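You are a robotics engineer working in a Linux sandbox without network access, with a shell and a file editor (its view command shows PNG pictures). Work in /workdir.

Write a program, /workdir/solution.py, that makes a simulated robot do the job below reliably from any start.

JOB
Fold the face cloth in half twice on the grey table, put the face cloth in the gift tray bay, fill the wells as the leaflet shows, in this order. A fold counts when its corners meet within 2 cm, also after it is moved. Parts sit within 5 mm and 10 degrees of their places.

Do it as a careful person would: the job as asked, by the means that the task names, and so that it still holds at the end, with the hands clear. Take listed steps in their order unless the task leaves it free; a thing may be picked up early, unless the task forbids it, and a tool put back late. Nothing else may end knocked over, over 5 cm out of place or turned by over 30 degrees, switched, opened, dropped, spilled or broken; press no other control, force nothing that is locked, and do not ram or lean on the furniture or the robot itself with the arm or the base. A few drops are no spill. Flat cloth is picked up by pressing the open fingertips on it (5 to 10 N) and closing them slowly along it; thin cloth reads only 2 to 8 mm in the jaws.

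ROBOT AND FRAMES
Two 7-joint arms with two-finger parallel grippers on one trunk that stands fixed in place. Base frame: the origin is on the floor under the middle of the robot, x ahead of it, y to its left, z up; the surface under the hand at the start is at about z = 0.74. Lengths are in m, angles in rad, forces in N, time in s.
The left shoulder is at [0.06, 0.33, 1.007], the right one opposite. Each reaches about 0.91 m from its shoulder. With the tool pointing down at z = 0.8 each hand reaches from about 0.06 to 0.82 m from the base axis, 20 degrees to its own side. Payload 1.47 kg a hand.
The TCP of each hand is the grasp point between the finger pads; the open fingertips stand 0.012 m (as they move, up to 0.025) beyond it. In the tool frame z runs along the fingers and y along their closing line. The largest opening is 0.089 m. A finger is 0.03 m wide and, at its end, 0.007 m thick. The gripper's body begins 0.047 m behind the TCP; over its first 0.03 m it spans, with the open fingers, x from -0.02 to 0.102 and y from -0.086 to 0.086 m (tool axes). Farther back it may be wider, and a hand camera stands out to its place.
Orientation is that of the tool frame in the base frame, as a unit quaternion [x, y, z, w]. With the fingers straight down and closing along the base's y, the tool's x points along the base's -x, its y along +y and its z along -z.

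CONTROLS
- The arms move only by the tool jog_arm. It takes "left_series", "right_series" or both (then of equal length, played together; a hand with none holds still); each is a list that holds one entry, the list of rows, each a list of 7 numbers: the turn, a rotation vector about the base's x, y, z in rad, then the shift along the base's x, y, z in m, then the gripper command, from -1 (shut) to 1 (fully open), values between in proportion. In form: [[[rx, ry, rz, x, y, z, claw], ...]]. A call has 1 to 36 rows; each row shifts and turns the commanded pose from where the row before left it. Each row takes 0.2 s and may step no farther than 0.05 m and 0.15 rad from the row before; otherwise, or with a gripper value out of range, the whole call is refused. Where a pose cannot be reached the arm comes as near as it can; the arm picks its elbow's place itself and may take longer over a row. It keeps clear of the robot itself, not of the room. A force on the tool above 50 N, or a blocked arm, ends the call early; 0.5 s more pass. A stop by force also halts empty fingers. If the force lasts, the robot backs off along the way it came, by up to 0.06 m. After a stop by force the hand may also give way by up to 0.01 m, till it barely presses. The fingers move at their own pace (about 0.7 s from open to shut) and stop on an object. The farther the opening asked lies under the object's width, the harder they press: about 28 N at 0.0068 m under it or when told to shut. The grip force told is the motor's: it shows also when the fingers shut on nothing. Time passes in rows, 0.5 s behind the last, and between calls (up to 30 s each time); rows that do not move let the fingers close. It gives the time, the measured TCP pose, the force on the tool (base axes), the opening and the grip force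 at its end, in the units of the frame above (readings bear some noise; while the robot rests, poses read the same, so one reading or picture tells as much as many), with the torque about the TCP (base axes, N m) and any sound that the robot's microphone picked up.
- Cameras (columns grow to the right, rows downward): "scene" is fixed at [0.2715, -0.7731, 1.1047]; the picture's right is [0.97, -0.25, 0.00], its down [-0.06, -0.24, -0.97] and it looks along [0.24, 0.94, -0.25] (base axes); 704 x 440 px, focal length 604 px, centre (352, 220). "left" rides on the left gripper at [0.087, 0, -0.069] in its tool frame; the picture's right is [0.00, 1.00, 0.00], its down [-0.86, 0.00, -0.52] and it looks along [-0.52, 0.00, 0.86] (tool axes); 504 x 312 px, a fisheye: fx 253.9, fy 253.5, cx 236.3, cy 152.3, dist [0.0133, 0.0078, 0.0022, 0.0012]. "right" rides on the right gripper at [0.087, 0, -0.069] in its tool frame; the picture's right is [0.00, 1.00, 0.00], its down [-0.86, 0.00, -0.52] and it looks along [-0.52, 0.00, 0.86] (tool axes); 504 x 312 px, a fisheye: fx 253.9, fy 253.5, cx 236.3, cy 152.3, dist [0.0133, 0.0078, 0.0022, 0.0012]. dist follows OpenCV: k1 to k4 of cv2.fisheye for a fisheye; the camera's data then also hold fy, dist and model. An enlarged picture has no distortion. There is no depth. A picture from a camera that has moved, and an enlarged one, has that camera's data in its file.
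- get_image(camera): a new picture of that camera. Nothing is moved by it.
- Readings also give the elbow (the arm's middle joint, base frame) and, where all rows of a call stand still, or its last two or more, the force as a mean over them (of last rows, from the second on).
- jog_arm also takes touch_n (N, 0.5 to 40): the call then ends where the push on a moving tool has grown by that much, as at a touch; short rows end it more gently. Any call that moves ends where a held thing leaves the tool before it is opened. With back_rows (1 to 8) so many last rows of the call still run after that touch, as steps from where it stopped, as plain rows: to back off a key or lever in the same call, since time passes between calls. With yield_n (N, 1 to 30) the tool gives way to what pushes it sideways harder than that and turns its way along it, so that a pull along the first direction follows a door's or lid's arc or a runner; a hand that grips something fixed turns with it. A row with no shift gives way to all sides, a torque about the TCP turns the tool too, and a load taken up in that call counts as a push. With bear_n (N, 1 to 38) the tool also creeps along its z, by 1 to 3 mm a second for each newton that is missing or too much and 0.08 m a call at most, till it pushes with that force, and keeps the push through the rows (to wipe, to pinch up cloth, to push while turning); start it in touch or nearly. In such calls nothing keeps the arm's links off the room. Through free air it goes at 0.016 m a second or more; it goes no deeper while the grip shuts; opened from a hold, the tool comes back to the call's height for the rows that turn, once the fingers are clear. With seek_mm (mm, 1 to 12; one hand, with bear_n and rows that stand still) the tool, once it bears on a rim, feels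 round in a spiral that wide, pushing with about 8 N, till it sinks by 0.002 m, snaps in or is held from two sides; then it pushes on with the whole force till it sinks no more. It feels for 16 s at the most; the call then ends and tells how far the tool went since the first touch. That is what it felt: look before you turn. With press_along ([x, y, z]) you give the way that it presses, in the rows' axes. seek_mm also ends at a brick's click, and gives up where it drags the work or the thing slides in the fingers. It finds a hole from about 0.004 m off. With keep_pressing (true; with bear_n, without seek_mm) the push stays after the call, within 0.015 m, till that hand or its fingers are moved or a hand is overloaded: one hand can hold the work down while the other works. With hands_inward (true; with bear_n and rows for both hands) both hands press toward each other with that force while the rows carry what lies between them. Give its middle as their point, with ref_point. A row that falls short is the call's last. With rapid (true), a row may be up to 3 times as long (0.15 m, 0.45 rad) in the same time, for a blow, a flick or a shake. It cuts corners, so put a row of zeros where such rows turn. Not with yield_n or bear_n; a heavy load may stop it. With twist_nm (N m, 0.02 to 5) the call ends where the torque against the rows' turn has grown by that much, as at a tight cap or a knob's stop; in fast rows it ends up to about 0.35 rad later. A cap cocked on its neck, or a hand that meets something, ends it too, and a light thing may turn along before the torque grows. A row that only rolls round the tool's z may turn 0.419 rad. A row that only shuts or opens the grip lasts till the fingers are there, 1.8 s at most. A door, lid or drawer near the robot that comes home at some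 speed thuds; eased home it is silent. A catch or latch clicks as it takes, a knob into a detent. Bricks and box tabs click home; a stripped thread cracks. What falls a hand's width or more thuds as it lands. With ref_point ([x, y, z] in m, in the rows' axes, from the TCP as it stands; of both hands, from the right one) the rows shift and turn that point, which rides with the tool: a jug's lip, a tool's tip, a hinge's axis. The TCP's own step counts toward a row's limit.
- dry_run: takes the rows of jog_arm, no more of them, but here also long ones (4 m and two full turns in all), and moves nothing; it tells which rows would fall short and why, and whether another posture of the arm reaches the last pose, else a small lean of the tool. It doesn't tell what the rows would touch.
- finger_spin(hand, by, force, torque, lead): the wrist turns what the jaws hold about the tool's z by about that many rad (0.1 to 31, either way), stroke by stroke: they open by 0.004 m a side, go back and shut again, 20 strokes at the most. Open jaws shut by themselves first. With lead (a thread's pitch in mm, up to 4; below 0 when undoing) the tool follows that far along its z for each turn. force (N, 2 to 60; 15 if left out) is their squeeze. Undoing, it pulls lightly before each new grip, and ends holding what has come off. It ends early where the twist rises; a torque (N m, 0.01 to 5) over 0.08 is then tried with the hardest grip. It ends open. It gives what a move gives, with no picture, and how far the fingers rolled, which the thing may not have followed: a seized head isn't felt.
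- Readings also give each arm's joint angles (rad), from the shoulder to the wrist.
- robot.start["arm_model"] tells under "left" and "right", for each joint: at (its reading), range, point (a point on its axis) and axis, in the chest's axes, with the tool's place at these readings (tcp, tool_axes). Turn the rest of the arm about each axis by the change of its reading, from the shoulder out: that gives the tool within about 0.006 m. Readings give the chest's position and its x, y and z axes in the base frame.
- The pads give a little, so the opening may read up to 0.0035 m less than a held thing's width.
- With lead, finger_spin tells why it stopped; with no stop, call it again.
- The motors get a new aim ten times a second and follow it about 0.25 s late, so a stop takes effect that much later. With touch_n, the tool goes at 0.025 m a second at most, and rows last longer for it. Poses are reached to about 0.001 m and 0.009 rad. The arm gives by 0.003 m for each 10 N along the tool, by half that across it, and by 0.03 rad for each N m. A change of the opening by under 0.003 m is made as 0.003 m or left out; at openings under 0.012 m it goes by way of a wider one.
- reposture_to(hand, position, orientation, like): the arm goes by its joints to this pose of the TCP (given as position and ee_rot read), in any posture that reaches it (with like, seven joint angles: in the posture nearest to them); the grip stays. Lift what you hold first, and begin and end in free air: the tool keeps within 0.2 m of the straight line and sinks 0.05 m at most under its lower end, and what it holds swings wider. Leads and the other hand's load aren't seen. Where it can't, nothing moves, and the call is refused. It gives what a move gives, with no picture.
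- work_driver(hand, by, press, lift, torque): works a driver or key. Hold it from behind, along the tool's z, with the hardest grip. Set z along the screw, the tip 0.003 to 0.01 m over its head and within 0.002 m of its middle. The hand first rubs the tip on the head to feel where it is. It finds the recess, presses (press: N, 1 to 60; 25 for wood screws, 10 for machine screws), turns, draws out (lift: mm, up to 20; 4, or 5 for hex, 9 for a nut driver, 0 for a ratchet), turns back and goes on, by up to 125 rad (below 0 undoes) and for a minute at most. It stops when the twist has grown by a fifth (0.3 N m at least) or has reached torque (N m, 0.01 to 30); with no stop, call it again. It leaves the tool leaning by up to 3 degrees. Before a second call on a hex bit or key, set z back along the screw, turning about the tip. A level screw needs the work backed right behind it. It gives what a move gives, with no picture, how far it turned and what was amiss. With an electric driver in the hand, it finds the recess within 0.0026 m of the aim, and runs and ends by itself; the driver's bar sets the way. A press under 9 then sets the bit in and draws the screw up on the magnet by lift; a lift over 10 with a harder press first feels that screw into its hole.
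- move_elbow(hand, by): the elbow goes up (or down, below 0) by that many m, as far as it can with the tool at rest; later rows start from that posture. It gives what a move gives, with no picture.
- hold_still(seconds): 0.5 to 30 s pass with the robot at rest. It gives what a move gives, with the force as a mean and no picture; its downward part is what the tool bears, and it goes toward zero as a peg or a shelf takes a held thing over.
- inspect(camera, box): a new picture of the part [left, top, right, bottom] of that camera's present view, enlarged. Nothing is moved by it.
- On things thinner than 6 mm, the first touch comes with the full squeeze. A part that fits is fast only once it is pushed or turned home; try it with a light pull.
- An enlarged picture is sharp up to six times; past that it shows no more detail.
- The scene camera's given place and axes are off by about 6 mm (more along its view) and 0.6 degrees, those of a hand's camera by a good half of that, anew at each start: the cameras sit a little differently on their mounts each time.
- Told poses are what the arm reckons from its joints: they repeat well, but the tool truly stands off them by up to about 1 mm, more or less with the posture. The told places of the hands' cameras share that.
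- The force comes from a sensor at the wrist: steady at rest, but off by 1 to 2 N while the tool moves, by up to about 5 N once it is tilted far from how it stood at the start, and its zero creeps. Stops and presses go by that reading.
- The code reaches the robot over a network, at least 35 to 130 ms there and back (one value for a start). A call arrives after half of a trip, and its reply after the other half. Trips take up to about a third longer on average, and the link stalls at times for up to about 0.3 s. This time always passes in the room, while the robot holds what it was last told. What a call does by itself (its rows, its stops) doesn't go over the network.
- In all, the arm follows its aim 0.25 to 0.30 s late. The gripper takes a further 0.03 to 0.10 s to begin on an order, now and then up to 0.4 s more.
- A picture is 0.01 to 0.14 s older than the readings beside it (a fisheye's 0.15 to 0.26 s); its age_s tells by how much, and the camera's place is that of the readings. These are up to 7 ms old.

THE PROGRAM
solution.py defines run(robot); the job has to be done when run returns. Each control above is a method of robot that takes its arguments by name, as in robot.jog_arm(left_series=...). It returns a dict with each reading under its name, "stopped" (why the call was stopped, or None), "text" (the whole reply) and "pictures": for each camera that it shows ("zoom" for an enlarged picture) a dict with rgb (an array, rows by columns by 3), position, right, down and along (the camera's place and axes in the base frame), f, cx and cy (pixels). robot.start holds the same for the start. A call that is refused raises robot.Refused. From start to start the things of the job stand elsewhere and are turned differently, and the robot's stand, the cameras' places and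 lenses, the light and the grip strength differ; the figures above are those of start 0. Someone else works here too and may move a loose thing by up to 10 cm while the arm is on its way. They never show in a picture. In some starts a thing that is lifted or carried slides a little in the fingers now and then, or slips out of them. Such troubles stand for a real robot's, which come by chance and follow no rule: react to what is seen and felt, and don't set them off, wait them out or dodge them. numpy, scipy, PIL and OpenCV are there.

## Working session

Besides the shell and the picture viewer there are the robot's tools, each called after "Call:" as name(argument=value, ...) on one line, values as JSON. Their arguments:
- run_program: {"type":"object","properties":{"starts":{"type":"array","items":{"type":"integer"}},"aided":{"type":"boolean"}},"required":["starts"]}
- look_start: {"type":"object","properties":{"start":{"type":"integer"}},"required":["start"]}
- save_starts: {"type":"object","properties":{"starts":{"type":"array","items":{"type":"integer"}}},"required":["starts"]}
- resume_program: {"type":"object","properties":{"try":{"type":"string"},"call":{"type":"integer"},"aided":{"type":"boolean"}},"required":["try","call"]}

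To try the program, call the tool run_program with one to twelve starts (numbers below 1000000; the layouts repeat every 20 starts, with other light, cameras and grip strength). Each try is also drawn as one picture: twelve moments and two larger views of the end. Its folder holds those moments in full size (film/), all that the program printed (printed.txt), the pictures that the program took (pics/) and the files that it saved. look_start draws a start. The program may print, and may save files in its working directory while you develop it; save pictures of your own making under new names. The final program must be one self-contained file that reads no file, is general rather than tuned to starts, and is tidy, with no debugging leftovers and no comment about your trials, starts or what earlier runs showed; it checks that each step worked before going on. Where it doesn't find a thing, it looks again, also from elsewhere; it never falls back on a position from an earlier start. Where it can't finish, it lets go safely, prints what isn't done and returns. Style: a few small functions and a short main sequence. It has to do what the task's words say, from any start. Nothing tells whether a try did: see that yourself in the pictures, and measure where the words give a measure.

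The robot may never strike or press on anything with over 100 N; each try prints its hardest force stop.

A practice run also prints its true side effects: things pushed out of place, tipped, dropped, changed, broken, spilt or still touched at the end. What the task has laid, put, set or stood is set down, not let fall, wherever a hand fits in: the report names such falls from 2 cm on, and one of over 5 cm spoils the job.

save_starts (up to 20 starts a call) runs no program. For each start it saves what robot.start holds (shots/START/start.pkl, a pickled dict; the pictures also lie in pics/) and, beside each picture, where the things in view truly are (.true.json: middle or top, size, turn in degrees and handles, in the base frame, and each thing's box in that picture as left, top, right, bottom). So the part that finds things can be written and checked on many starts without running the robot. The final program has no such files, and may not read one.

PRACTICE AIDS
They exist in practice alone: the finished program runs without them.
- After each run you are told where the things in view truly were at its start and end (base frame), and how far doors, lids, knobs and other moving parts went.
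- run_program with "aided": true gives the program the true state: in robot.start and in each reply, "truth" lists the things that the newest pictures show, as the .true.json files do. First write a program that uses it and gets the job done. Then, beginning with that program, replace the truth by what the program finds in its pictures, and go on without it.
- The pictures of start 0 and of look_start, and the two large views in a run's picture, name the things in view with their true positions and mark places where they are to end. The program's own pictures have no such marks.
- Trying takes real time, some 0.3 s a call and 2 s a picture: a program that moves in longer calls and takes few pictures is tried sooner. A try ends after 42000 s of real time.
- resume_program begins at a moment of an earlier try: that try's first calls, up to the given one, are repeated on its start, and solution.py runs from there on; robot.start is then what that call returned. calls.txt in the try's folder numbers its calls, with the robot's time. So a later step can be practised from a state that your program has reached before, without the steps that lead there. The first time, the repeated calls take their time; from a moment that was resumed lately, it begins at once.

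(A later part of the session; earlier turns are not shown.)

```bash
cd /workdir; cat src/d_scene.py src/e_stray.py
```

```text
# ---------------------------------------------------------------- tray, table and parts

Part = namedtuple("Part", "kind at lobe", defaults=(None,))  # lobe: the heading of one of a soap's twelve lobes
CLOSE = 0.2  # parts and wells are sighted from the same distance, so that what is left of the camera's error cancels


def well_circle(well, filled):
    """Height and radius of the circle that a well shows: its rim, or the top of its part."""
    return (FLOOR + well.shape.height, well.shape.top) if filled else (FOAM, well.shape.width / 2 + 0.7 * MM)


def find_tray(picture, near, within, filled=()):
    """The tray's (x, y, angle) from the pattern of its wells, or None. Given a rough angle, half of them will do."""
    xy = grid(near[:2], within + 0.12)
    circles = [well_circle(well, well in filled) for well in WELLS]
    scores = {c: roundness([picture], xy, *c) for c in set(circles)}
    lenient = {c: cv2.dilate(score, np.ones((3, 3))) for c, score in scores.items()}
    local = np.array([well.at for well in WELLS])
    angles = np.arange(0, 360, 1.5) if len(near) == 2 else near[2] + np.arange(-30, 31, 1.0)
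    needed = 10 if len(near) == 2 else 5
    best, tray = 0, None
    for anchor in (1, 4):
        offsets = local - local[anchor]
        turned = offsets[:, :1, None] * toward(angles) + offsets[:, 1:, None] * toward(angles + 90)
        for start in peaks(scores[circles[anchor]], xy, 0.25)[:20]:
            cells = np.clip(np.rint((start + turned - xy[0, 0]) / MM).astype(int), 0, np.array(xy.shape[:2]) - 1)
            seen = np.array([lenient[c][cell[:, 0], cell[:, 1]] for c, cell in zip(circles, cells)])
            fits = seen.mean(0) * ((seen > 0.3).sum(0) >= needed)
            angle = angles[fits.argmax()]
            origin = on_tray(np.r_[start, angle], -local[anchor])
            if fits.max() > best and abs(origin - near[:2]).max() < within:
                best, tray = fits.max(), np.r_[origin, wrap(angle)]
    return tray


def search_tray(arms, filled=()):
    for spot in ((0.62, -0.1), (0.55, 0.1), (0.55, -0.35), (0.7, -0.2), (0.4, -0.1)):
        picture = arms.look("right", at_height(spot, FOAM), 0, 0.42, 0.28, lean=30, slant=10)
        tray = find_tray(picture, spot, 0.22, filled)
        if tray is not None:
            return tray
    raise Trouble("the gift tray was not found")


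def calibrate(arms, pictures, tray):
    """Finds how each camera really sits on its mount, from the wells' rims seen from several sides."""
    sightings = []
    for picture in pictures:
        seen = find_tray(picture, tray, 0.025)
        for well in WELLS if seen is not None else []:
            middle = circle(picture, on_tray(seen, well.at), *well_circle(well, False))
            if middle is not None:
                sightings.append((picture, well.at, pixels(picture, at_height(middle, FOAM))))

    def misfit(x):
        error = {"left": x[:6], "right": x[6:12]}
        misses = [pixels(remounted(p, error[p["hand"]]), at_height(on_tray(x[12:], at), FOAM)) - uv for p, at, uv in sightings]
        return np.r_[2 * np.arcsinh(np.ravel(misses)), x[:12] / np.tile([0.003] * 2 + [0.005] * 4, 2)]

    x = least_squares(misfit, np.r_[np.zeros(12), tray], x_scale="jac").x
    arms.mount = {"left": x[:6], "right": x[6:12]}
    return x[12:]


def front_edge(pictures, tray, nearest):
    """The x of the table's front edge: the straight border just before the nearest part that all pictures agree on."""
    xy = grid((nearest - 0.04, tray[1] + 0.15), (0.04, 0.25))
    steps = [abs(np.gradient(np.log(colours(p, xy, TABLE).mean(2) + 10), axis=0)) for p in pictures]
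    strength = np.ma.median(np.ma.median(np.ma.masked_invalid(steps), axis=2), axis=0).filled(0)
    return xy[gaussian_filter1d(strength, 1.5).argmax(), 0, 0]


def is_brown(hue, saturation, brightness):
    """The vials' brown, which is redder than the tray's card."""
    return (abs(wrap(hue - 11)) < 13) & (saturation > 0.28) & (brightness < 180)


def is_soap(kind, hue, saturation):
    return (abs(wrap(hue - SOAP_HUES[kind])) < 12) & (saturation > 0.3)


def find_parts(pictures, xy, least=0.42, ground=TABLE):
    """The upright parts within a grid, the clearest first: round tops of the right colour, or a vial's brown shoulder."""
    soap, balm = (roundness(pictures, xy, ground + shape.height, shape.top) for shape in (SOAP, BALM))
    sides = tints(pictures, xy, ground + 0.018)
    scores = {kind: soap * (share(sides, 0.016, lambda h, s, v: is_soap(kind, h, s)) > 0.4) for kind in SOAP_HUES}
    tops = tints(pictures, xy, ground + 0.066)
    scores["balm"] = balm * (share(tops, 0.005, lambda h, s, v: (s < 0.2) & (v > 120)) > 0.75)
    shoulders = tints(pictures, xy, ground + 0.044)
    on, beside = (share(shoulders, radius, is_brown) for radius in (0.0105, 0.018))
    scores["vial"] = (1.5 * on - beside) * share(tops, 0.005, lambda h, s, v: (s < 0.25) | (v < 50))
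    found = [(score[tuple(np.rint((at - xy[0, 0]) / MM).astype(int))] + (kind != "balm"), Part(kind, at))
             for kind, score in scores.items() for at in peaks(score, xy, least)]
    parts = []
    for _, part in sorted(found, key=lambda item: -item[0]):
        if all(dist(part.at, p.at) > (SHAPES[part.kind].width + SHAPES[p.kind].width) / 2 - 3 * MM for p in parts):
            parts.append(part)
    return parts


class Scene:
    """What is known of the table: tray, front edge, cloth, standing and fallen parts, filled wells, and where a part was lost."""

    def __init__(self, arms):
        self.arms, self.filled, self.fallen, self.lost, self.cloth = arms, [], [], None, np.zeros((1, 2))
        arms.travel(left=REST["left"]._replace(opening=OPEN), right=Via(arms.pose("right")[0] + 0.03 * UP, None, OPEN))
        self.tray = search_tray(arms)
        pictures = self.overview()
        wells = at_height(on_tray(self.tray, (0, -0.02)), FOAM)
        close = [arms.look("right", wells, facing, CLOSE, 0.13) for facing in (90, 0, -90)]
        arms.travel(right=REST["right"])
        between = at_height(self.tray[:2] + [-0.08, 0.1], FOAM)
        pictures += [arms.look("left", between, facing, 0.42, 0.28, 35, 15) for facing in (-90, -10)]
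        arms.travel(left=REST["left"])
        self.tray = calibrate(arms, pictures + close, self.tray)
        pictures = [remounted(picture, arms.mount[picture["hand"]]) for picture in pictures]
        self.front = self.tray[:2] + [-0.13, 0.17]
        self.note_parts(pictures)
        self.edge = front_edge(pictures, self.tray, min([part.at[0] for part in self.parts] + [self.tray[0] - 0.2]))

    def overview(self):
        """Three pictures of the table before the tray, from different sides."""
        views = (((-0.17, 0.20), 0, 22, 5), ((-0.17, 0.08), 170, 8, -20), ((-0.16, 0.02), 80, 22, 5))
        return [self.arms.look("right", at_height(self.tray[:2] + shift, TABLE), facing, 0.4, 0.28, lean, slant)
                for shift, facing, lean, slant in views]

    def all_round(self, xy):
        """Three slanting pictures of a place. Near the robot the hand keeps to the side."""
        facing = outward("right", xy) if xy[0] > 0.5 else 75
        return [self.arms.look("right", at_height(xy, FOAM), facing, 0.28, 0.13, slant + 17, slant, aside)
                for slant, aside in ((-10, -24), (24, 0), (-10, 24))]

    def facing(self):
        """How the hand faces at the wells: across the tray, away from the robot."""
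        return (self.tray[2] + 90) % 180 - 90

    def missing(self):
        """The kinds of the parts that neither stand on the table nor sit in their wells."""
        kinds = [well.kind for well in WELLS if well not in self.filled]
        for part in self.parts:
            kinds.remove(part.kind)
        return kinds

    def note_parts(self, pictures):
        self.parts = []
        for part in find_parts(pictures, grid(self.front, (0.2, 0.38))):
            if part.kind in self.missing() and off_tray(self.tray, part.at) > 0:
                self.parts.append(part)

    def note_tray(self):
        self.arms.asked["right"] = OPEN
        picture = self.arms.look("right", at_height(self.tray[:2], FOAM), 0, 0.36, 0.24, 26, 5)
        tray = find_tray(picture, self.tray, 0.12, self.filled)
        self.tray = search_tray(self.arms, self.filled) if tray is None else tray

    def note_wells(self):
        """Sees which wells hold their part. One that is not known to be seated is tried with the fingertips."""
        middle = on_tray(self.tray, (0, -0.03))
        parts = find_parts(self.all_round(middle), grid(middle, 0.13), 0.3, FLOOR)
        seen = [well for well in WELLS if any(p.kind == well.kind and dist(p.at, on_tray(self.tray, well.at)) < 0.008 for p in parts)]
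        self.filled = [well for well in seen if well in self.filled or press_home(self, well)]
        self.arms.asked["right"] = OPEN

    def note_cloth(self, outline):
        middle = outline.mean(0)
        self.cloth = np.vstack([middle + scale * (outline[::20] - middle) for scale in (0.85, 0.5, 0.15)])

    def standing(self):
        """Place, radius and top of each part, loose or in its well."""
        parts = [(p.at, SHAPES[p.kind], TABLE) for p in self.parts]
        parts += [(on_tray(self.tray, well.at), well.shape, FLOOR) for well in self.filled]
        return [(at, shape.width / 2, ground + shape.height) for at, shape, ground in parts]

    def off_cloth(self, xy):
        return KDTree(self.cloth).query(xy)[0] - 0.015

    def obstacles(self, xy):
        """For each thing on the table, how far the places lie beside it, and the height of its top."""
        off = off_tray(self.tray, xy)
        things = [(off, FOAM), (np.maximum(off, -off - 0.004), WALL), (self.off_cloth(xy), TABLE + 0.04)]
        things += [(dist(xy, stray.middle[:2]) - 0.035, stray.middle[2] + 0.03) for stray in self.fallen]
        return things + [(dist(xy, at) - radius, top) for at, radius, top in self.standing()]

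    def room(self, points):
        """The least gap between a set of points in space and the things on the table."""
        gaps = [np.maximum(beside, points[..., 2] - top) for beside, top in self.obstacles(points[..., :2])]
        return np.min(gaps, 0).min(-1)


# ---------------------------------------------------------------- seeing a part that fell

Stray = namedtuple("Stray", "kind middle axis")  # the axis runs from the foot to the top


def kind_map(picture, kind, known):
    """Per pixel: the colour's logarithm, and whether it is that of such a part's body and of its cap; nan on known parts."""
    hue, saturation, brightness = cv2.split(cv2.cvtColor(np.nan_to_num(picture["rgb"]), cv2.COLOR_RGB2HSV))
    table = np.percentile(brightness[saturation < 0.2], 65)
    body = cap = (saturation < 0.2) & (brightness > min(1.2 * table, (table + 230) / 2))
    if kind == "vial":
        body, cap = 0.7 * body + (is_brown(hue, saturation, brightness) & (saturation > 0.6)), brightness < 0.55 * table
    elif kind != "balm":
        body = cap = is_soap(kind, hue, saturation)
    layers = np.dstack([np.log(picture["rgb"] + 10), body, cap]).astype(np.float32)
    layers[np.isnan(picture["rgb"][..., 0])] = np.nan
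    bodies = [at_height(at, (TABLE + top) / 2) + rims(radius + 2 * MM, top - TABLE) for at, radius, top in known]
    return without(dict(picture, rgb=layers), bodies)


def read(picture, points):
    """What a picture holds at points in space; nan outside it."""
    uv, (rows, columns) = np.rint(pixels(picture, points)).astype(int), picture["rgb"].shape[:2]
    inside = (uv >= 0).all(-1) & (uv < [columns, rows]).all(-1)
    return np.where(inside[..., None], picture["rgb"][uv[..., 1] % rows, uv[..., 0] % columns], np.nan)


def likeness(maps, shape, middles, axes, slack):
    """For many poses of a part, how well (up to 1) its outline and colours agree with the pictures."""
    levels = np.r_[np.tile(np.linspace(0.05, 0.95, 8), 2), np.zeros(5), np.ones(5)][:, None]
    arc = np.radians([30, 60, 90, 120, 150])
    around = np.r_[np.zeros(8), np.full(8, np.pi), -arc, arc][:, None]
    radii, scores = np.where(levels < 0.76, shape.width / 2, shape.top), []
    for picture in maps:
        sight = middles - picture["position"]
        side = unit(np.cross(axes, sight))
        outer = np.cross(side, axes) * -np.sign((axes * sight).sum(-1, keepdims=True))
        spokes = np.cos(around) * side[:, None] + np.sin(around) * outer[:, None]
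        core, inner, beyond = (read(picture, middles[:, None] + (levels - 0.5) * (shape.height + 2 * grown) * axes[:, None]
                                    + (radii + grown) * spokes) for grown in (-6 * MM, -slack, slack))
        colour = np.where(levels[:, 0] < 0.76, core[..., 3], core[..., 4]) * (1 - 0.7 * beyond[..., 3])
        edge = dist(inner[..., :3], beyond[..., :3])
        scores.append(np.nan_to_num(colour * (edge + 0.05) / (edge + 0.3), nan=0.2).mean(1))
    return np.mean(scores, 0)


def half_height(shape, axes):
    """How far a part reaches below its middle."""
    return abs(axes[..., 2]) * shape.height / 2 + dist(axes[..., :2], 0) * shape.width / 2


def fit_stray(pictures, kind, xy, known):
    """The pose of a part that lies anyhow at one of some places, off the `known` parts; and how well it fits."""
    shape, maps, chance = SHAPES[kind], [kind_map(picture, kind, known) for picture in pictures], np.random.default_rng(0)
    middles = np.vstack([at_height(xy, TABLE + z) for z in np.arange(0.009, 0.07, 0.005)])
    shown = np.array([read(picture, middles)[:, 3] for picture in maps])
    middles = middles[((shown > 0).sum(0) >= 2) & ~(shown == 0).any(0)]
    if not len(middles):
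        return None, 0
    middles, axes = chance.choice(middles, 3000), chance.normal(size=(3000, 3))
    for spread in np.geomspace(0.5, 0.02, 14):
        axes = unit(axes)
        middles[:, 2] = np.maximum(middles[:, 2], TABLE + half_height(shape, axes))
        scores = likeness(maps, shape, middles, axes, (1 + 5 * spread) * MM)
        best = np.argsort(-scores)[:100]
        stray = Stray(kind, middles[best[0]], axes[best[0]])
        middles, axes = (np.tile(kept[best], (12, 1)) + np.r_[np.zeros((100, 3)), chance.normal(0, size * spread, (1100, 3))]
                         for kept, size in ((middles, 0.014), (axes, 0.8)))
        axes[-200:] *= -1
    return stray, scores.max()


def sight_stray(scene, kind, spot):
    """A part near a spot that is not among the known ones, and how well it shows. It may stand on the foam or the cloth."""
    pictures, shape, known = scene.all_round(spot), SHAPES[kind], scene.standing()
    for ground in [TABLE + 0.022] if shape is SOAP else [TABLE, FOAM]:
        for part in find_parts(pictures, grid(spot, 0.11), ground=ground):
            new = all(dist(part.at, at) > 0.012 for at, _, _ in known)
            if part.kind == kind and new and (shape is not SOAP or scene.off_cloth(part.at) < 0.01):
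                return Stray(kind, at_height(part.at, ground + shape.height / 2), UP), 1
    xy = grid(spot, 0.1)[::3, ::3].reshape(-1, 2)
    return fit_stray(pictures, kind, xy[xy[:, 0] < scene.tray[0] + 0.125], known)


def find_stray(scene, kind, near):
    """Looks for a part that is astray round a place, then further and further from it. None if there is none."""
    scene.arms.asked["right"] = OPEN
    spots = [np.array([x, scene.tray[1] + y]) for x in scene.edge + np.array([0.08, 0.22, 0.36]) for y in np.arange(-0.16, 0.5, 0.16)]
    for spot in [near, *sorted(spots, key=lambda spot: dist(spot, near))]:
        stray, score = sight_stray(scene, kind, spot)
        if score > 0.35 and dist(stray.middle[:2], spot) > 0.06:
            stray, score = sight_stray(scene, kind, stray.middle[:2])
        if score > (0.53 if SHAPES[kind] is SOAP else 0.45):
            return stray
    return None


def shows_boss(picture, xy):
    """Whether the soap at a place shows the raised middle of its top side."""
    return roundness([picture], grid(xy, 0.03), TABLE + SOAP.height, 0.0075)[26:35, 26:35].max() > 0.25


def cap_side(picture, middle, axis):
    """1 if a lying balm's cap lies toward `axis`, else -1: the cap's edge shows as a thin dark line."""
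    strip = grid((0, 0), (0.024, 0.005))
    light = colours(picture, middle[:2] + strip[..., :1] * axis[:2] + strip[..., 1:] * toward(heading(axis) + 90), TABLE + BALM.width)
    line = np.median(cv2.morphologyEx(light.mean(2), cv2.MORPH_BLACKHAT, np.ones((5, 1))), 1)
    return 1 if line[-12:-3].max() > line[3:12].max() else -1


def settled(scene, stray):
    """The exact pose of a part that stands or lies on the bare table; None if it leans or rests on something."""
    shape = SHAPES[stray.kind]
    axis = UP * np.sign(stray.axis[2]) if abs(stray.axis[2]) > 0.7 else unit(stray.axis * [1, 1, 0])
    middle = at_height(stray.middle[:2], TABLE + half_height(shape, axis))
    if off_tray(scene.tray, middle[:2]) < shape.width / 2 or axis @ stray.axis < 0.85 or stray.middle[2] > middle[2] + 0.01:
        return None
    picture = scene.arms.look("right", middle + half_height(shape, axis) * UP, 20, 0.17, 0.05)
    if shape is SOAP and axis[2]:
        if circle(picture, middle[:2], TABLE + shape.height, shape.width / 2 - 0.7 * MM) is None:
            return None
        axis = UP if shows_boss(picture, middle[:2]) else -UP
    elif shape is BALM:
        axis = UP if axis[2] else axis * cap_side(picture, middle, axis)
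    return Stray(stray.kind, middle, axis)


# ---------------------------------------------------------------- putting a fallen part right

TURNING_LEANS = np.linspace(-30, 60, 7)


def turning_points(facing):
    """The low points that hand, camera and part sweep in tipping the part over, from its place on the table."""
    body = [[x, y, -back] for x in np.arange(-0.03, 0.12, 0.028) for y in np.arange(-0.07, 0.08, 0.02)
            for back in np.arange(0.07, 0.18, 0.025) if x < 0.04 or abs(y) < 0.04]
    turns = [tool(facing, lean) for lean in TURNING_LEANS]
    part = [rims(0.012, length, tool(facing)[:, 0]) for length in (0, 0.04, 0.08)]
    points = np.vstack([np.r_[finger_points(turn, 0.055), body @ turn.T] for turn in turns] + part)
    return points[points[:, 2] < 0.07] + 0.012 * UP


def turning_reach(xy, facing):
    turns = [tool(facing, lean) for lean in TURNING_LEANS[[0, -1]]]
    return all(in_reach("right", tips_at(xy, TABLE, turn), turn, 0.02) for turn in turns)


def turning_facing(scene, stray):
    """A facing with which a part can be tipped over where it lies, or None."""
    xy = stray.middle[:2]
    facings = (90, 75, 105) if stray.axis[2] else [heading(stray.axis) % 180]
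    return next((facing for facing in facings if abs(facing - 90) < 40 and xy[0] > scene.edge + 0.04 and turning_reach(xy, facing)
                 and scene.room(at_height(xy, TABLE) + turning_points(facing)) > 0.004), None)


def turning_place(scene):
    """The place for tipping a part over with the fewest others in the way, and the zone that has to be clear for it."""
    points = turning_points(90)
    swept = {shape.height: KDTree(points[points[:, 2] < shape.height + 0.01, :2]) for shape in SHAPES.values()}

    def zone(place):
        return lambda xy, shape: swept[shape.height].query(xy - place)[0] - shape.width / 2 - 0.012

    places = grid((scene.edge + 0.085, scene.tray[1] + 0.05), (0.025, 0.12))[::12, ::12].reshape(-1, 2)
    place = min(places, key=lambda at: len(in_way(scene, zone(at))) + 9 * (not turning_reach(at, 90)) - at[0])
    return place, zone(place)


def reach_down(arms, shape, tips, turn):
    """Brings the open fingers round a part with their tips at a point, or as low as they get."""
    opening, grasp = shape.width + 0.018, tips - turn[:, 2] * tip_length(shape.width)
    arms.travel(right=Via(at_height(grasp[:2], TABLE + 0.14), turn, opening))
    arms.move({"right": [Via(at_height(grasp[:2], max(grasp[2] + 0.04, TABLE + 0.1)), turn), Via()]})
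    if arms.move({"right": [Via(grasp, turn)]}, touch_n=3):
        arms.move({"right": [Via(arms.pose("right")[0] + (MM + tip_length(shape.width) - tip_length(opening)) * UP)]})


def grip(arms, shape, middle):
    """Closes the fingers on a part. Gives its middle in the tool frame, or None."""
    arms.move({"right": [Via(opening=0.0), Via()]})
    tcp, turn = arms.pose("right")
    return (middle - tcp) @ turn * [1, 0, 1] if holds(arms, shape) else None


def best_hold(scene, stray, chance):
    """The place of the fingertips and the turn that take a part across its axis with much room; not always the same."""
    shape, upright = SHAPES[stray.kind], abs(stray.axis[2]) > 0.75
    depth = 0.003 if shape is SOAP else 0.0 if upright else shape.width / 2 + 0.003

    def hold(facing, shift):
        turn = tool(facing, min(least_lean("right", stray.middle[:2], TABLE + 0.03, facing), 30))
        turn = within_reach("right", Via(tips_at(stray.middle[:2], TABLE + 0.02, turn), turn), stray.middle).turn
        tips = stray.middle + shift * stray.axis + 0.015 * turn[2, 0] * at_height(toward(facing), 1)
        room = scene.room(tips + finger_points(turn, shape.width + 0.018))
        merit = min(room, 0.006) - 0.1 * abs(shift) - 0.02 * turn[2, 2] - 2e-5 * abs(facing - 40) + 0.002 * chance.random()
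        return merit, tips - depth * UP, turn

    facings = range(-70, 121, 10) if upright else [f for f in heading(stray.axis) + np.arange(-360, 361, 180) if -70 < f < 130]
    shifts = (0,) if upright or shape is SOAP else (-0.02, -0.01, 0, 0.01 * (shape is BALM))
    return max((hold(facing, shift) for facing in facings for shift in shifts), key=lambda way: way[0])[1:]


def move_aside(scene, stray, chance, place=None):
    """Takes a part as it lies and lays it on the turning place, or else on a free spot. Gives where it is let go."""
    arms, shape = scene.arms, SHAPES[stray.kind]
    tips, turn = best_hold(scene, stray, chance)
    facing, lean = facing_and_lean(turn)
    if shape is not SOAP:
        slope = np.degrees(np.arctan2(stray.axis[2], stray.axis[:2] @ toward(facing)))
        lean = np.clip(lean - ((slope + 45) % 90 - 45), -20, 50)
    xy, facing = free_spot(scene, stray.kind, stray.middle[:2], lean) if place is None else (place, 90)
    reach_down(arms, shape, tips, turn)
    middle = grip(arms, shape, stray.middle)
    if middle is not None:
        turns = turns_to(arms, tool(facing, lean), 8 + int(dist(xy, stray.middle[:2]) / 0.022))
        load = np.r_[finger_points(turn, shape.width) + tips - stray.middle, rims(shape.width / 2, shape.height, stray.axis)] @ turn
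        route = low_route(scene, np.array([load @ t.T for t in turns]), stray.middle[:2], xy)
        way = [foot_at(middle, at[:2], at[2] + 0.012, t) for at, t in zip(route, turns)]
        if follow(scene, shape, middle, [Via(arms.pose("right")[0] + 0.02 * UP)] + way):
            arms.move({"right": [foot_at(middle, xy, TABLE, turns[-1])]}, touch_n=3)
    let_go(arms, shape)
    return stray.middle[:2] if middle is None else foot_place(arms, middle)[:2]


def tip_over(scene, stray, facing):
    """Stands a part up by quarter turns about the closing line. Between two of them it rests within the loose fingers."""
    arms, shape, xy = scene.arms, SHAPES[stray.kind], stray.middle[:2]
    way = 1 if stray.axis[2] or stray.axis[:2] @ toward(facing) > 0 else -1
    turns, ahead = [tool(facing, lean) for lean in TURNING_LEANS[::way]], way * at_height(toward(facing), 0)
    heights = [half_height(shape, axis) for axis in ((-UP, ahead, UP) if stray.axis[2] else (ahead, UP))]
    for stroke, (before, after) in enumerate(zip(heights, heights[1:])):
        below, behind = np.minimum(np.array([before, after]) - 0.002 - 0.015 * abs(np.array(turns)[[0, -1], 2, 0]), 0.01)
        tips = at_height(xy, TABLE + before - below) - behind * ahead
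        if stroke == 0:
            reach_down(arms, shape, tips, turns[0])
        else:
            back = [Via(tips_at(tips[:2], TABLE + 0.003, turn, shape.width), turn) for turn in turns[::-1]]
            arms.move({"right": [Via(opening=shape.width + 0.008), Via(), *back, Via()]})
        middle = grip(arms, shape, at_height(xy, TABLE + before))
        if middle is None:
            break
        arc = [foot_at(middle, xy, TABLE + 0.007 + before * np.cos(angle) + after * np.sin(angle), turn)
               for angle, turn in zip(np.linspace(0, np.pi / 2, len(turns)), turns)]
        if not follow(scene, shape, middle, arc):
            break
        arms.move({"right": [Via(arc[-1].tcp - 0.012 * UP, arc[-1].turn)]}, touch_n=2)
    let_go(arms, shape)


def stand_up(scene, kind, near):
    """Finds a part that is astray and takes the step that is due, till it stands upright on the table."""
    chance = np.random.default_rng(int(scene.arms.now["time"]))
    for _ in range(8):
        stray = find_stray(scene, kind, near)
        if stray is None:
            return
        near, level = stray.middle[:2], settled(scene, stray)
        facing, (place, zone) = level and turning_facing(scene, level), turning_place(scene)
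        if level and level.axis[2] > 0:
            return scene.parts.append(Part(kind, level.middle[:2]))
        if facing:
            tip_over(scene, level, facing)
        elif not level and abs(stray.axis[2]) > 0.75:
            near = move_aside(scene, stray, chance)
        elif not in_way(scene, zone):
            near = move_aside(scene, level or stray, chance, place)
        else:
            scene.fallen = [stray]
            cleared, scene.fallen = clear_away(scene, zone), []
            if not cleared:
                return


def tidy_up(scene):
    """Looks at everything afresh, and at soaps in new places closely. Parts astray are found and stood on the table."""
    known = scene.parts
    scene.note_tray()
    scene.note_wells()
    scene.note_parts(scene.overview())
    for part in scene.parts:
        if SHAPES[part.kind] is SOAP and all(part.kind != old.kind or dist(part.at, old.at) > 0.012 for old in known):
            level = settled(scene, Stray(part.kind, at_height(part.at, TABLE), UP))
            if level is None or level.axis[2] < 0:
                scene.parts, scene.lost = [p for p in scene.parts if p is not part], part.at
    for kind in scene.missing():
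        stand_up(scene, kind, scene.front if scene.lost is None else scene.lost)
```

```bash
cd /workdir; cat src/e_parts.py; ls runs/036_start226; cat runs/036_start226/printed.txt; wc runs/036_start226/calls.txt
```

```text
# ---------------------------------------------------------------- moving the parts

def finger_points(turn, opening):
    """Points on the fingers, from the middle of their tips."""
    return [[x, side * (opening / 2 + out * (0.007 + 0.45 * up)), -up]
            for x in (-0.015, 0, 0.015) for side in (-1, 1) for out in (0, 1) for up in np.arange(0, 0.07, 0.015)] @ turn.T


def grip_point(shape, turn):
    """Where the fingertips take a part, from its foot: by its top, clear of the foam, and a soap by their lower corner."""
    slope = turn[2, 0]
    ahead = min(0.03 * slope, 0.009) if shape is SOAP else 0.006 * slope
    return at_height(ahead * unit(turn[:2, 0]), max(shape.height - 0.0135, FOAM - FLOOR + MM + 0.015 * slope))


def load_points(shape, turn):
    """Points on the fingers and on the rim of their part as low as it can slide in them, from the middle of its foot."""
    tips = grip_point(shape, turn)
    return np.r_[tips + finger_points(turn, shape.width), rims(shape.width / 2, 0)[:12] + (tips[2] - shape.height) * UP]


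def best_facing(scene, part, lean, opening):
    """The facing that reaches a part and leaves the fingers most room beside the other things; square to a soap's lobes."""
    def merit(facing):
        turn, shape = tool(facing, lean), SHAPES[part.kind]
        room = scene.room(at_height(part.at, TABLE) + grip_point(shape, turn) + finger_points(turn, opening))
        reached = in_reach("right", tips_at(part.at, TABLE + shape.height + 0.01, turn), turn)
        off_lobe = 0 if part.lobe is None else abs((facing - part.lobe + 15) % 30 - 15)
        return reached + 2 * min(room, 0.004) + min(room, 0.012) - 3e-5 * abs(facing) - 6e-4 * off_lobe
    return max(range(-70, 121, 5), key=merit)


def lobe_heading(picture, at):
    edge = border(picture, at, TABLE + SOAP.height, SOAP.width / 2 - 0.7 * MM)
    return None if edge is None else heading(np.clip(edge - np.median(edge), -0.7 * MM, 0.7 * MM) @ toward(12 * RAYS)) / 12


def sight_part(scene, part, facing):
    """A part as it stands exactly, seen from straight above; None if it is not there."""
    shape = SHAPES[part.kind]
    top = TABLE + shape.height
    picture = scene.arms.look("right", at_height(part.at, top), facing, CLOSE, 0.06)
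    xy = grid(part.at, 0.045)
    if shape is SOAP:
        seen = peaks(roundness([picture], xy, top, shape.top), xy, 0.3)
    else:
        seen = [p.at for p in find_parts([picture], xy, 0.3) if p.kind == part.kind]
    for at in seen:
        if dist(at, part.at) < 0.012:
            exact = circle(picture, at, top - 0.012 * (shape is VIAL), shape.width / 2 - 0.7 * MM * (shape is SOAP))
            at = at if exact is None else exact
            return Part(part.kind, at, lobe_heading(picture, at) if shape is SOAP else None)
    return None


def holds(arms, shape):
    return 0.55 * shape.width < arms.width("right") < shape.width + 0.004


def pick(scene, part, lean):
    """Takes a part with the right hand. Gives the place of its foot in the tool frame, or None."""
    arms, shape = scene.arms, SHAPES[part.kind]
    opening = arms.asked["right"] = shape.width + 0.014
    scene.parts = [p for p in scene.parts if p is not part]
    part = sight_part(scene, part, best_facing(scene, part, lean, opening))
    if part is None:
        return None
    at, turn = part.at, tool(best_facing(scene, part, lean, opening), lean)
    grasp = at_height(at, TABLE) + grip_point(shape, turn) - turn[:, 2] * tip_length(shape.width)
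    above = Via(at_height(grasp[:2], TABLE + 0.125), turn)
    arms.travel(right=above)
    arms.move({"right": [Via(grasp + 0.024 * UP), Via()]})
    if not arms.move({"right": [Via(grasp, turn)]}, touch_n=4):
        arms.move({"right": [Via(grasp, turn, 0.0), Via()]})
        if holds(arms, shape):
            tcp, turn = arms.pose("right")
            return (at_height(at, TABLE) - tcp) @ turn * [1, 0, 1]
    arms.move({"right": [Via(opening=opening), above]})
    scene.lost = at
    return None


def foot_at(foot, xy, z, turn):
    return Via(at_height(xy, z) - turn @ foot, turn)


def foot_place(arms, foot):
    tcp, turn = arms.pose("right")
    return tcp + turn @ foot


def low_route(scene, points, start, end):
    """The lowest way for a load past all else, off the cloth and the brink; `points` are on the load and the fingers, a set for each step."""
    share = np.linspace(0, 1, len(points))[:, None]
    routes = []
    for bend in np.arange(-0.1, 0.11, 0.02):
        for skew in (0.6, 1, 1.7):
            line = start + share * (end - start) + bend * np.sin(np.pi * share ** skew) * toward(heading(end - start) + 90)
            tops = [np.where(beside < 0.008, top, TABLE) for beside, top in scene.obstacles(line[:, None] + points[..., :2])]
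            z = maximum_filter1d((np.max(tops, 0) - points[..., 2]).max(1), 3) + 0.003
            risky = (line[1:-1, 0] < scene.edge + 0.05) | (scene.off_cloth(line[1:-1]) < 0.015)
            cost = dist(line[1:], line[:-1]) @ (z[1:] - TABLE + 0.02) + 0.0015 * risky.sum()
            routes.append((cost, np.c_[line, z]))
    return min(routes, key=lambda route: route[0])[1]


def follow(scene, shape, foot, way):
    """Moves the held part along a way. Tells whether it is still held; if not, notes where it was lost."""
    arms, end = scene.arms, way[-1]
    stopped = arms.move({"right": [*way, Via()]}, step=0.03)
    if not stopped and not arms.arrived("right", end):
        arms.travel(right=Via(end.tcp + 0.08 * UP, end.turn))
        stopped = arms.move({"right": [end, Via()]}, step=0.03)
    if stopped or not holds(arms, shape):
        scene.lost = foot_place(arms, foot)[:2]
        return False
    return True


def turns_to(arms, turn, count):
    return [tool(*angles) for angles in np.linspace(facing_and_lean(arms.pose("right")[1]), facing_and_lean(turn), count)]


def carry(scene, shape, foot, xy, turn):
    """Brings the held part low over xy, where a slip does least harm. Tells whether it is still held."""
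    start = foot_place(scene.arms, foot)[:2]
    turns = turns_to(scene.arms, turn, 5 + int(dist(start, xy) / 0.022))
    route = low_route(scene, np.array([load_points(shape, t) for t in turns]), start, xy)
    return follow(scene, shape, foot, [foot_at(foot, place[:2], place[2], t) for place, t in zip([route[0], *route], [turns[0], *turns])])


def let_go(arms, shape):
    tcp, _ = arms.pose("right")
    arms.move({"right": [Via(opening=shape.width + 0.007), Via(), Via(at_height(tcp[:2], TABLE + 0.12))]})


def free_spot(scene, kind, near, lean, zone=None):
    """A roomy place for a part, out of a zone and not far from `near`; and the facing with which to set it down there."""
    xy = grid((scene.edge + 0.1, scene.tray[1] + 0.17), (0.065, 0.26))[::4, ::4].reshape(-1, 2)
    room = np.min([beside for beside, _ in scene.obstacles(xy)], 0)
    usable = (dist(xy, SHOULDER["right"][:2]) < 0.68 + 0.004 * lean) & (zone is None or zone(xy, SHAPES[kind]) > 0.006)
    spot = xy[(usable + np.minimum(room, 0.045) - 0.03 * dist(xy, near)).argmax()]
    return spot, best_facing(scene, Part(kind, spot), lean, SHAPES[kind].width + 0.007)


def set_down(scene, kind, foot, zone=None):
    """Stands the held part on a free spot of the table. Tells whether it got there."""
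    arms, shape = scene.arms, SHAPES[kind]
    lean = facing_and_lean(arms.pose("right")[1])[1]
    xy, facing = free_spot(scene, kind, foot_place(arms, foot)[:2], lean, zone)
    arrived = carry(scene, shape, foot, xy, tool(facing, lean))
    if arrived:
        arms.move({"right": [foot_at(foot, xy, TABLE - 0.006, tool(facing, lean))]}, touch_n=3)
        scene.parts.append(Part(kind, xy))
    let_go(arms, shape)
    return arrived


def in_way(scene, zone):
    """The parts within a zone. A zone is a function that tells how far out of it a shape stands at some places."""
    return [part for part in scene.parts if zone(part.at, SHAPES[part.kind]) < 0]


def clear_away(scene, zone):
    """Moves the parts out of a zone. Tells whether all went well."""
    for part in sorted(in_way(scene, zone), key=lambda part: part.at[1]):
        foot = pick(scene, part, max(10, least_lean("right", part.at, TABLE + 0.03, outward("right", part.at))))
        if foot is None or not set_down(scene, part.kind, foot, zone):
            return False
    return True


def sight_well(scene, well, facing):
    """Where an empty well lies exactly, after bringing the tray's place up to date; None if it is not seen there."""
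    picture = scene.arms.look("right", at_height(on_tray(scene.tray, well.at), FOAM), facing, CLOSE, 0.13)
    tray = find_tray(picture, scene.tray, 0.025, scene.filled)
    if tray is None:
        return None
    scene.tray = tray
    return circle(picture, on_tray(tray, well.at), *well_circle(well, False))


def lower(arms, foot, xy, turn):
    """Lowers the held part over a place on the tray till it rests. Gives the height of its foot."""
    over = foot_at(foot, xy, FOAM + 0.016, turn)
    arms.move({"right": [Via(at_height(arms.pose("right")[0][:2], over.tcp[2])), over, Via()]}, step=0.02)
    tcp, turn = arms.pose("right")
    over = tcp + at_height(xy - foot_place(arms, foot)[:2], -0.002)
    arms.move({"right": [Via(over, turn), Via(over - (FOAM + 0.016 - FLOOR) * UP)]}, touch_n=3)
    if foot_place(arms, foot)[2] > FLOOR + 0.004:
        arms.move({"right": [Via()] * 4}, bear_n=5, press_along=[0, 0, -1])
    return foot_place(arms, foot)[2]


def insert(arms, shape, foot, xy, turn):
    """Tries the held part on a well's middle and round it, till it sinks below where it meets the rim. Tells whether it is in."""
    rim = FOAM
    for shift in (0, *0.003 * toward(np.array([0, 180, 60, 240, 120, 300])), 0):
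        height = lower(arms, foot, xy + shift, turn)
        rim = max(rim, height)
        if height < rim - 0.007 or not holds(arms, shape):
            return holds(arms, shape)
    return False


def press_home(scene, well):
    """Presses on the part in a well with the shut fingertips. Tells whether its top is at the height of a seated one."""
    arms, xy, top = scene.arms, on_tray(scene.tray, well.at), FLOOR - TABLE + well.shape.height
    turn = reaching("right", xy, 0.1, scene.facing())
    above, seated = (fingers_at(xy, height, turn, 0.0) for height in (0.1, top))
    arms.travel(right=above)
    arms.move({"right": [Via(seated.tcp + 0.016 * UP), Via()]})
    arms.move({"right": [Via(seated.tcp - 0.008 * UP, turn)]}, touch_n=3)
    if arms.pose("right")[0][2] > seated.tcp[2] + 0.003:
        arms.move({"right": [Via()] * 4}, bear_n=8, press_along=[0, 0, -1])
    excess = arms.pose("right")[0][2] - seated.tcp[2]
    arms.move({"right": [above]})
    arms.asked["right"] = well.shape.width + 0.014
    return -0.005 < excess < 0.003


def fill(scene, well):
    """One attempt to bring a part into its well. Tells whether it is in."""
    arms, facing = scene.arms, scene.facing()
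    parts = [p for p in scene.parts if p.kind == well.kind]
    xy = sight_well(scene, well, facing) if parts else None
    if xy is None:
        return False
    part = min(parts, key=lambda p: dist(p.at, xy))
    lean = max(least_lean("right", xy, FLOOR + 0.03, facing),
               least_lean("right", part.at, TABLE + 0.03, outward("right", part.at)))
    foot = pick(scene, part, lean)
    if foot is None:
        return False
    scene.lost = xy
    arrived = carry(scene, well.shape, foot, xy, tool(facing, lean))
    inside = arrived and insert(arms, well.shape, foot, xy, tool(facing, lean))
    if arrived and not inside and holds(arms, well.shape):
        set_down(scene, well.kind, foot)
    else:
        let_go(arms, well.shape)
    if inside and press_home(scene, well):
        scene.filled.append(well)
    return well in scene.filled
calls.txt
film
film.png
pics
printed.txt
solution.py
cloth_into_bay: a hand was stopped on its way: stopped in row 3 (right hand): the arm was blocked; the commanded pose is now the measured one
cloth_into_bay: a hand was stopped on its way: stopped in row 5 (right hand): the force on the tool passed its limit at 50 N (the readings are from after the stop); the commanded pose is now the measured one
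Not done: the face cloth does not lie folded in the bay.
tidy_up: a hand was stopped on its way: stopped in row 13 (right hand): the force on the tool passed its limit at 50 N (the readings are from after the stop); the commanded pose is now the measured one
tidy_up: a hand was stopped on its way: stopped in row 13 (right hand): the force on the tool passed its limit at 50 N (the readings are from after the stop); the commanded pose is now the measured one
tidy_up: a hand was stopped on its way: stopped in row 13 (right hand): the force on the tool passed its limit at 50 N (the readings are from after the stop); the commanded pose is now the measured one
tidy_up: a hand was stopped on its way: stopped in row 13 (right hand): the force on the tool passed its limit at 50 N (the readings are from after the stop); the commanded pose is now the measured one
Not done: a well lacks its part (balm).
 2177  8708 47902 runs/036_start226/calls.txt
```

View /workdir/runs/036_start226/film.png

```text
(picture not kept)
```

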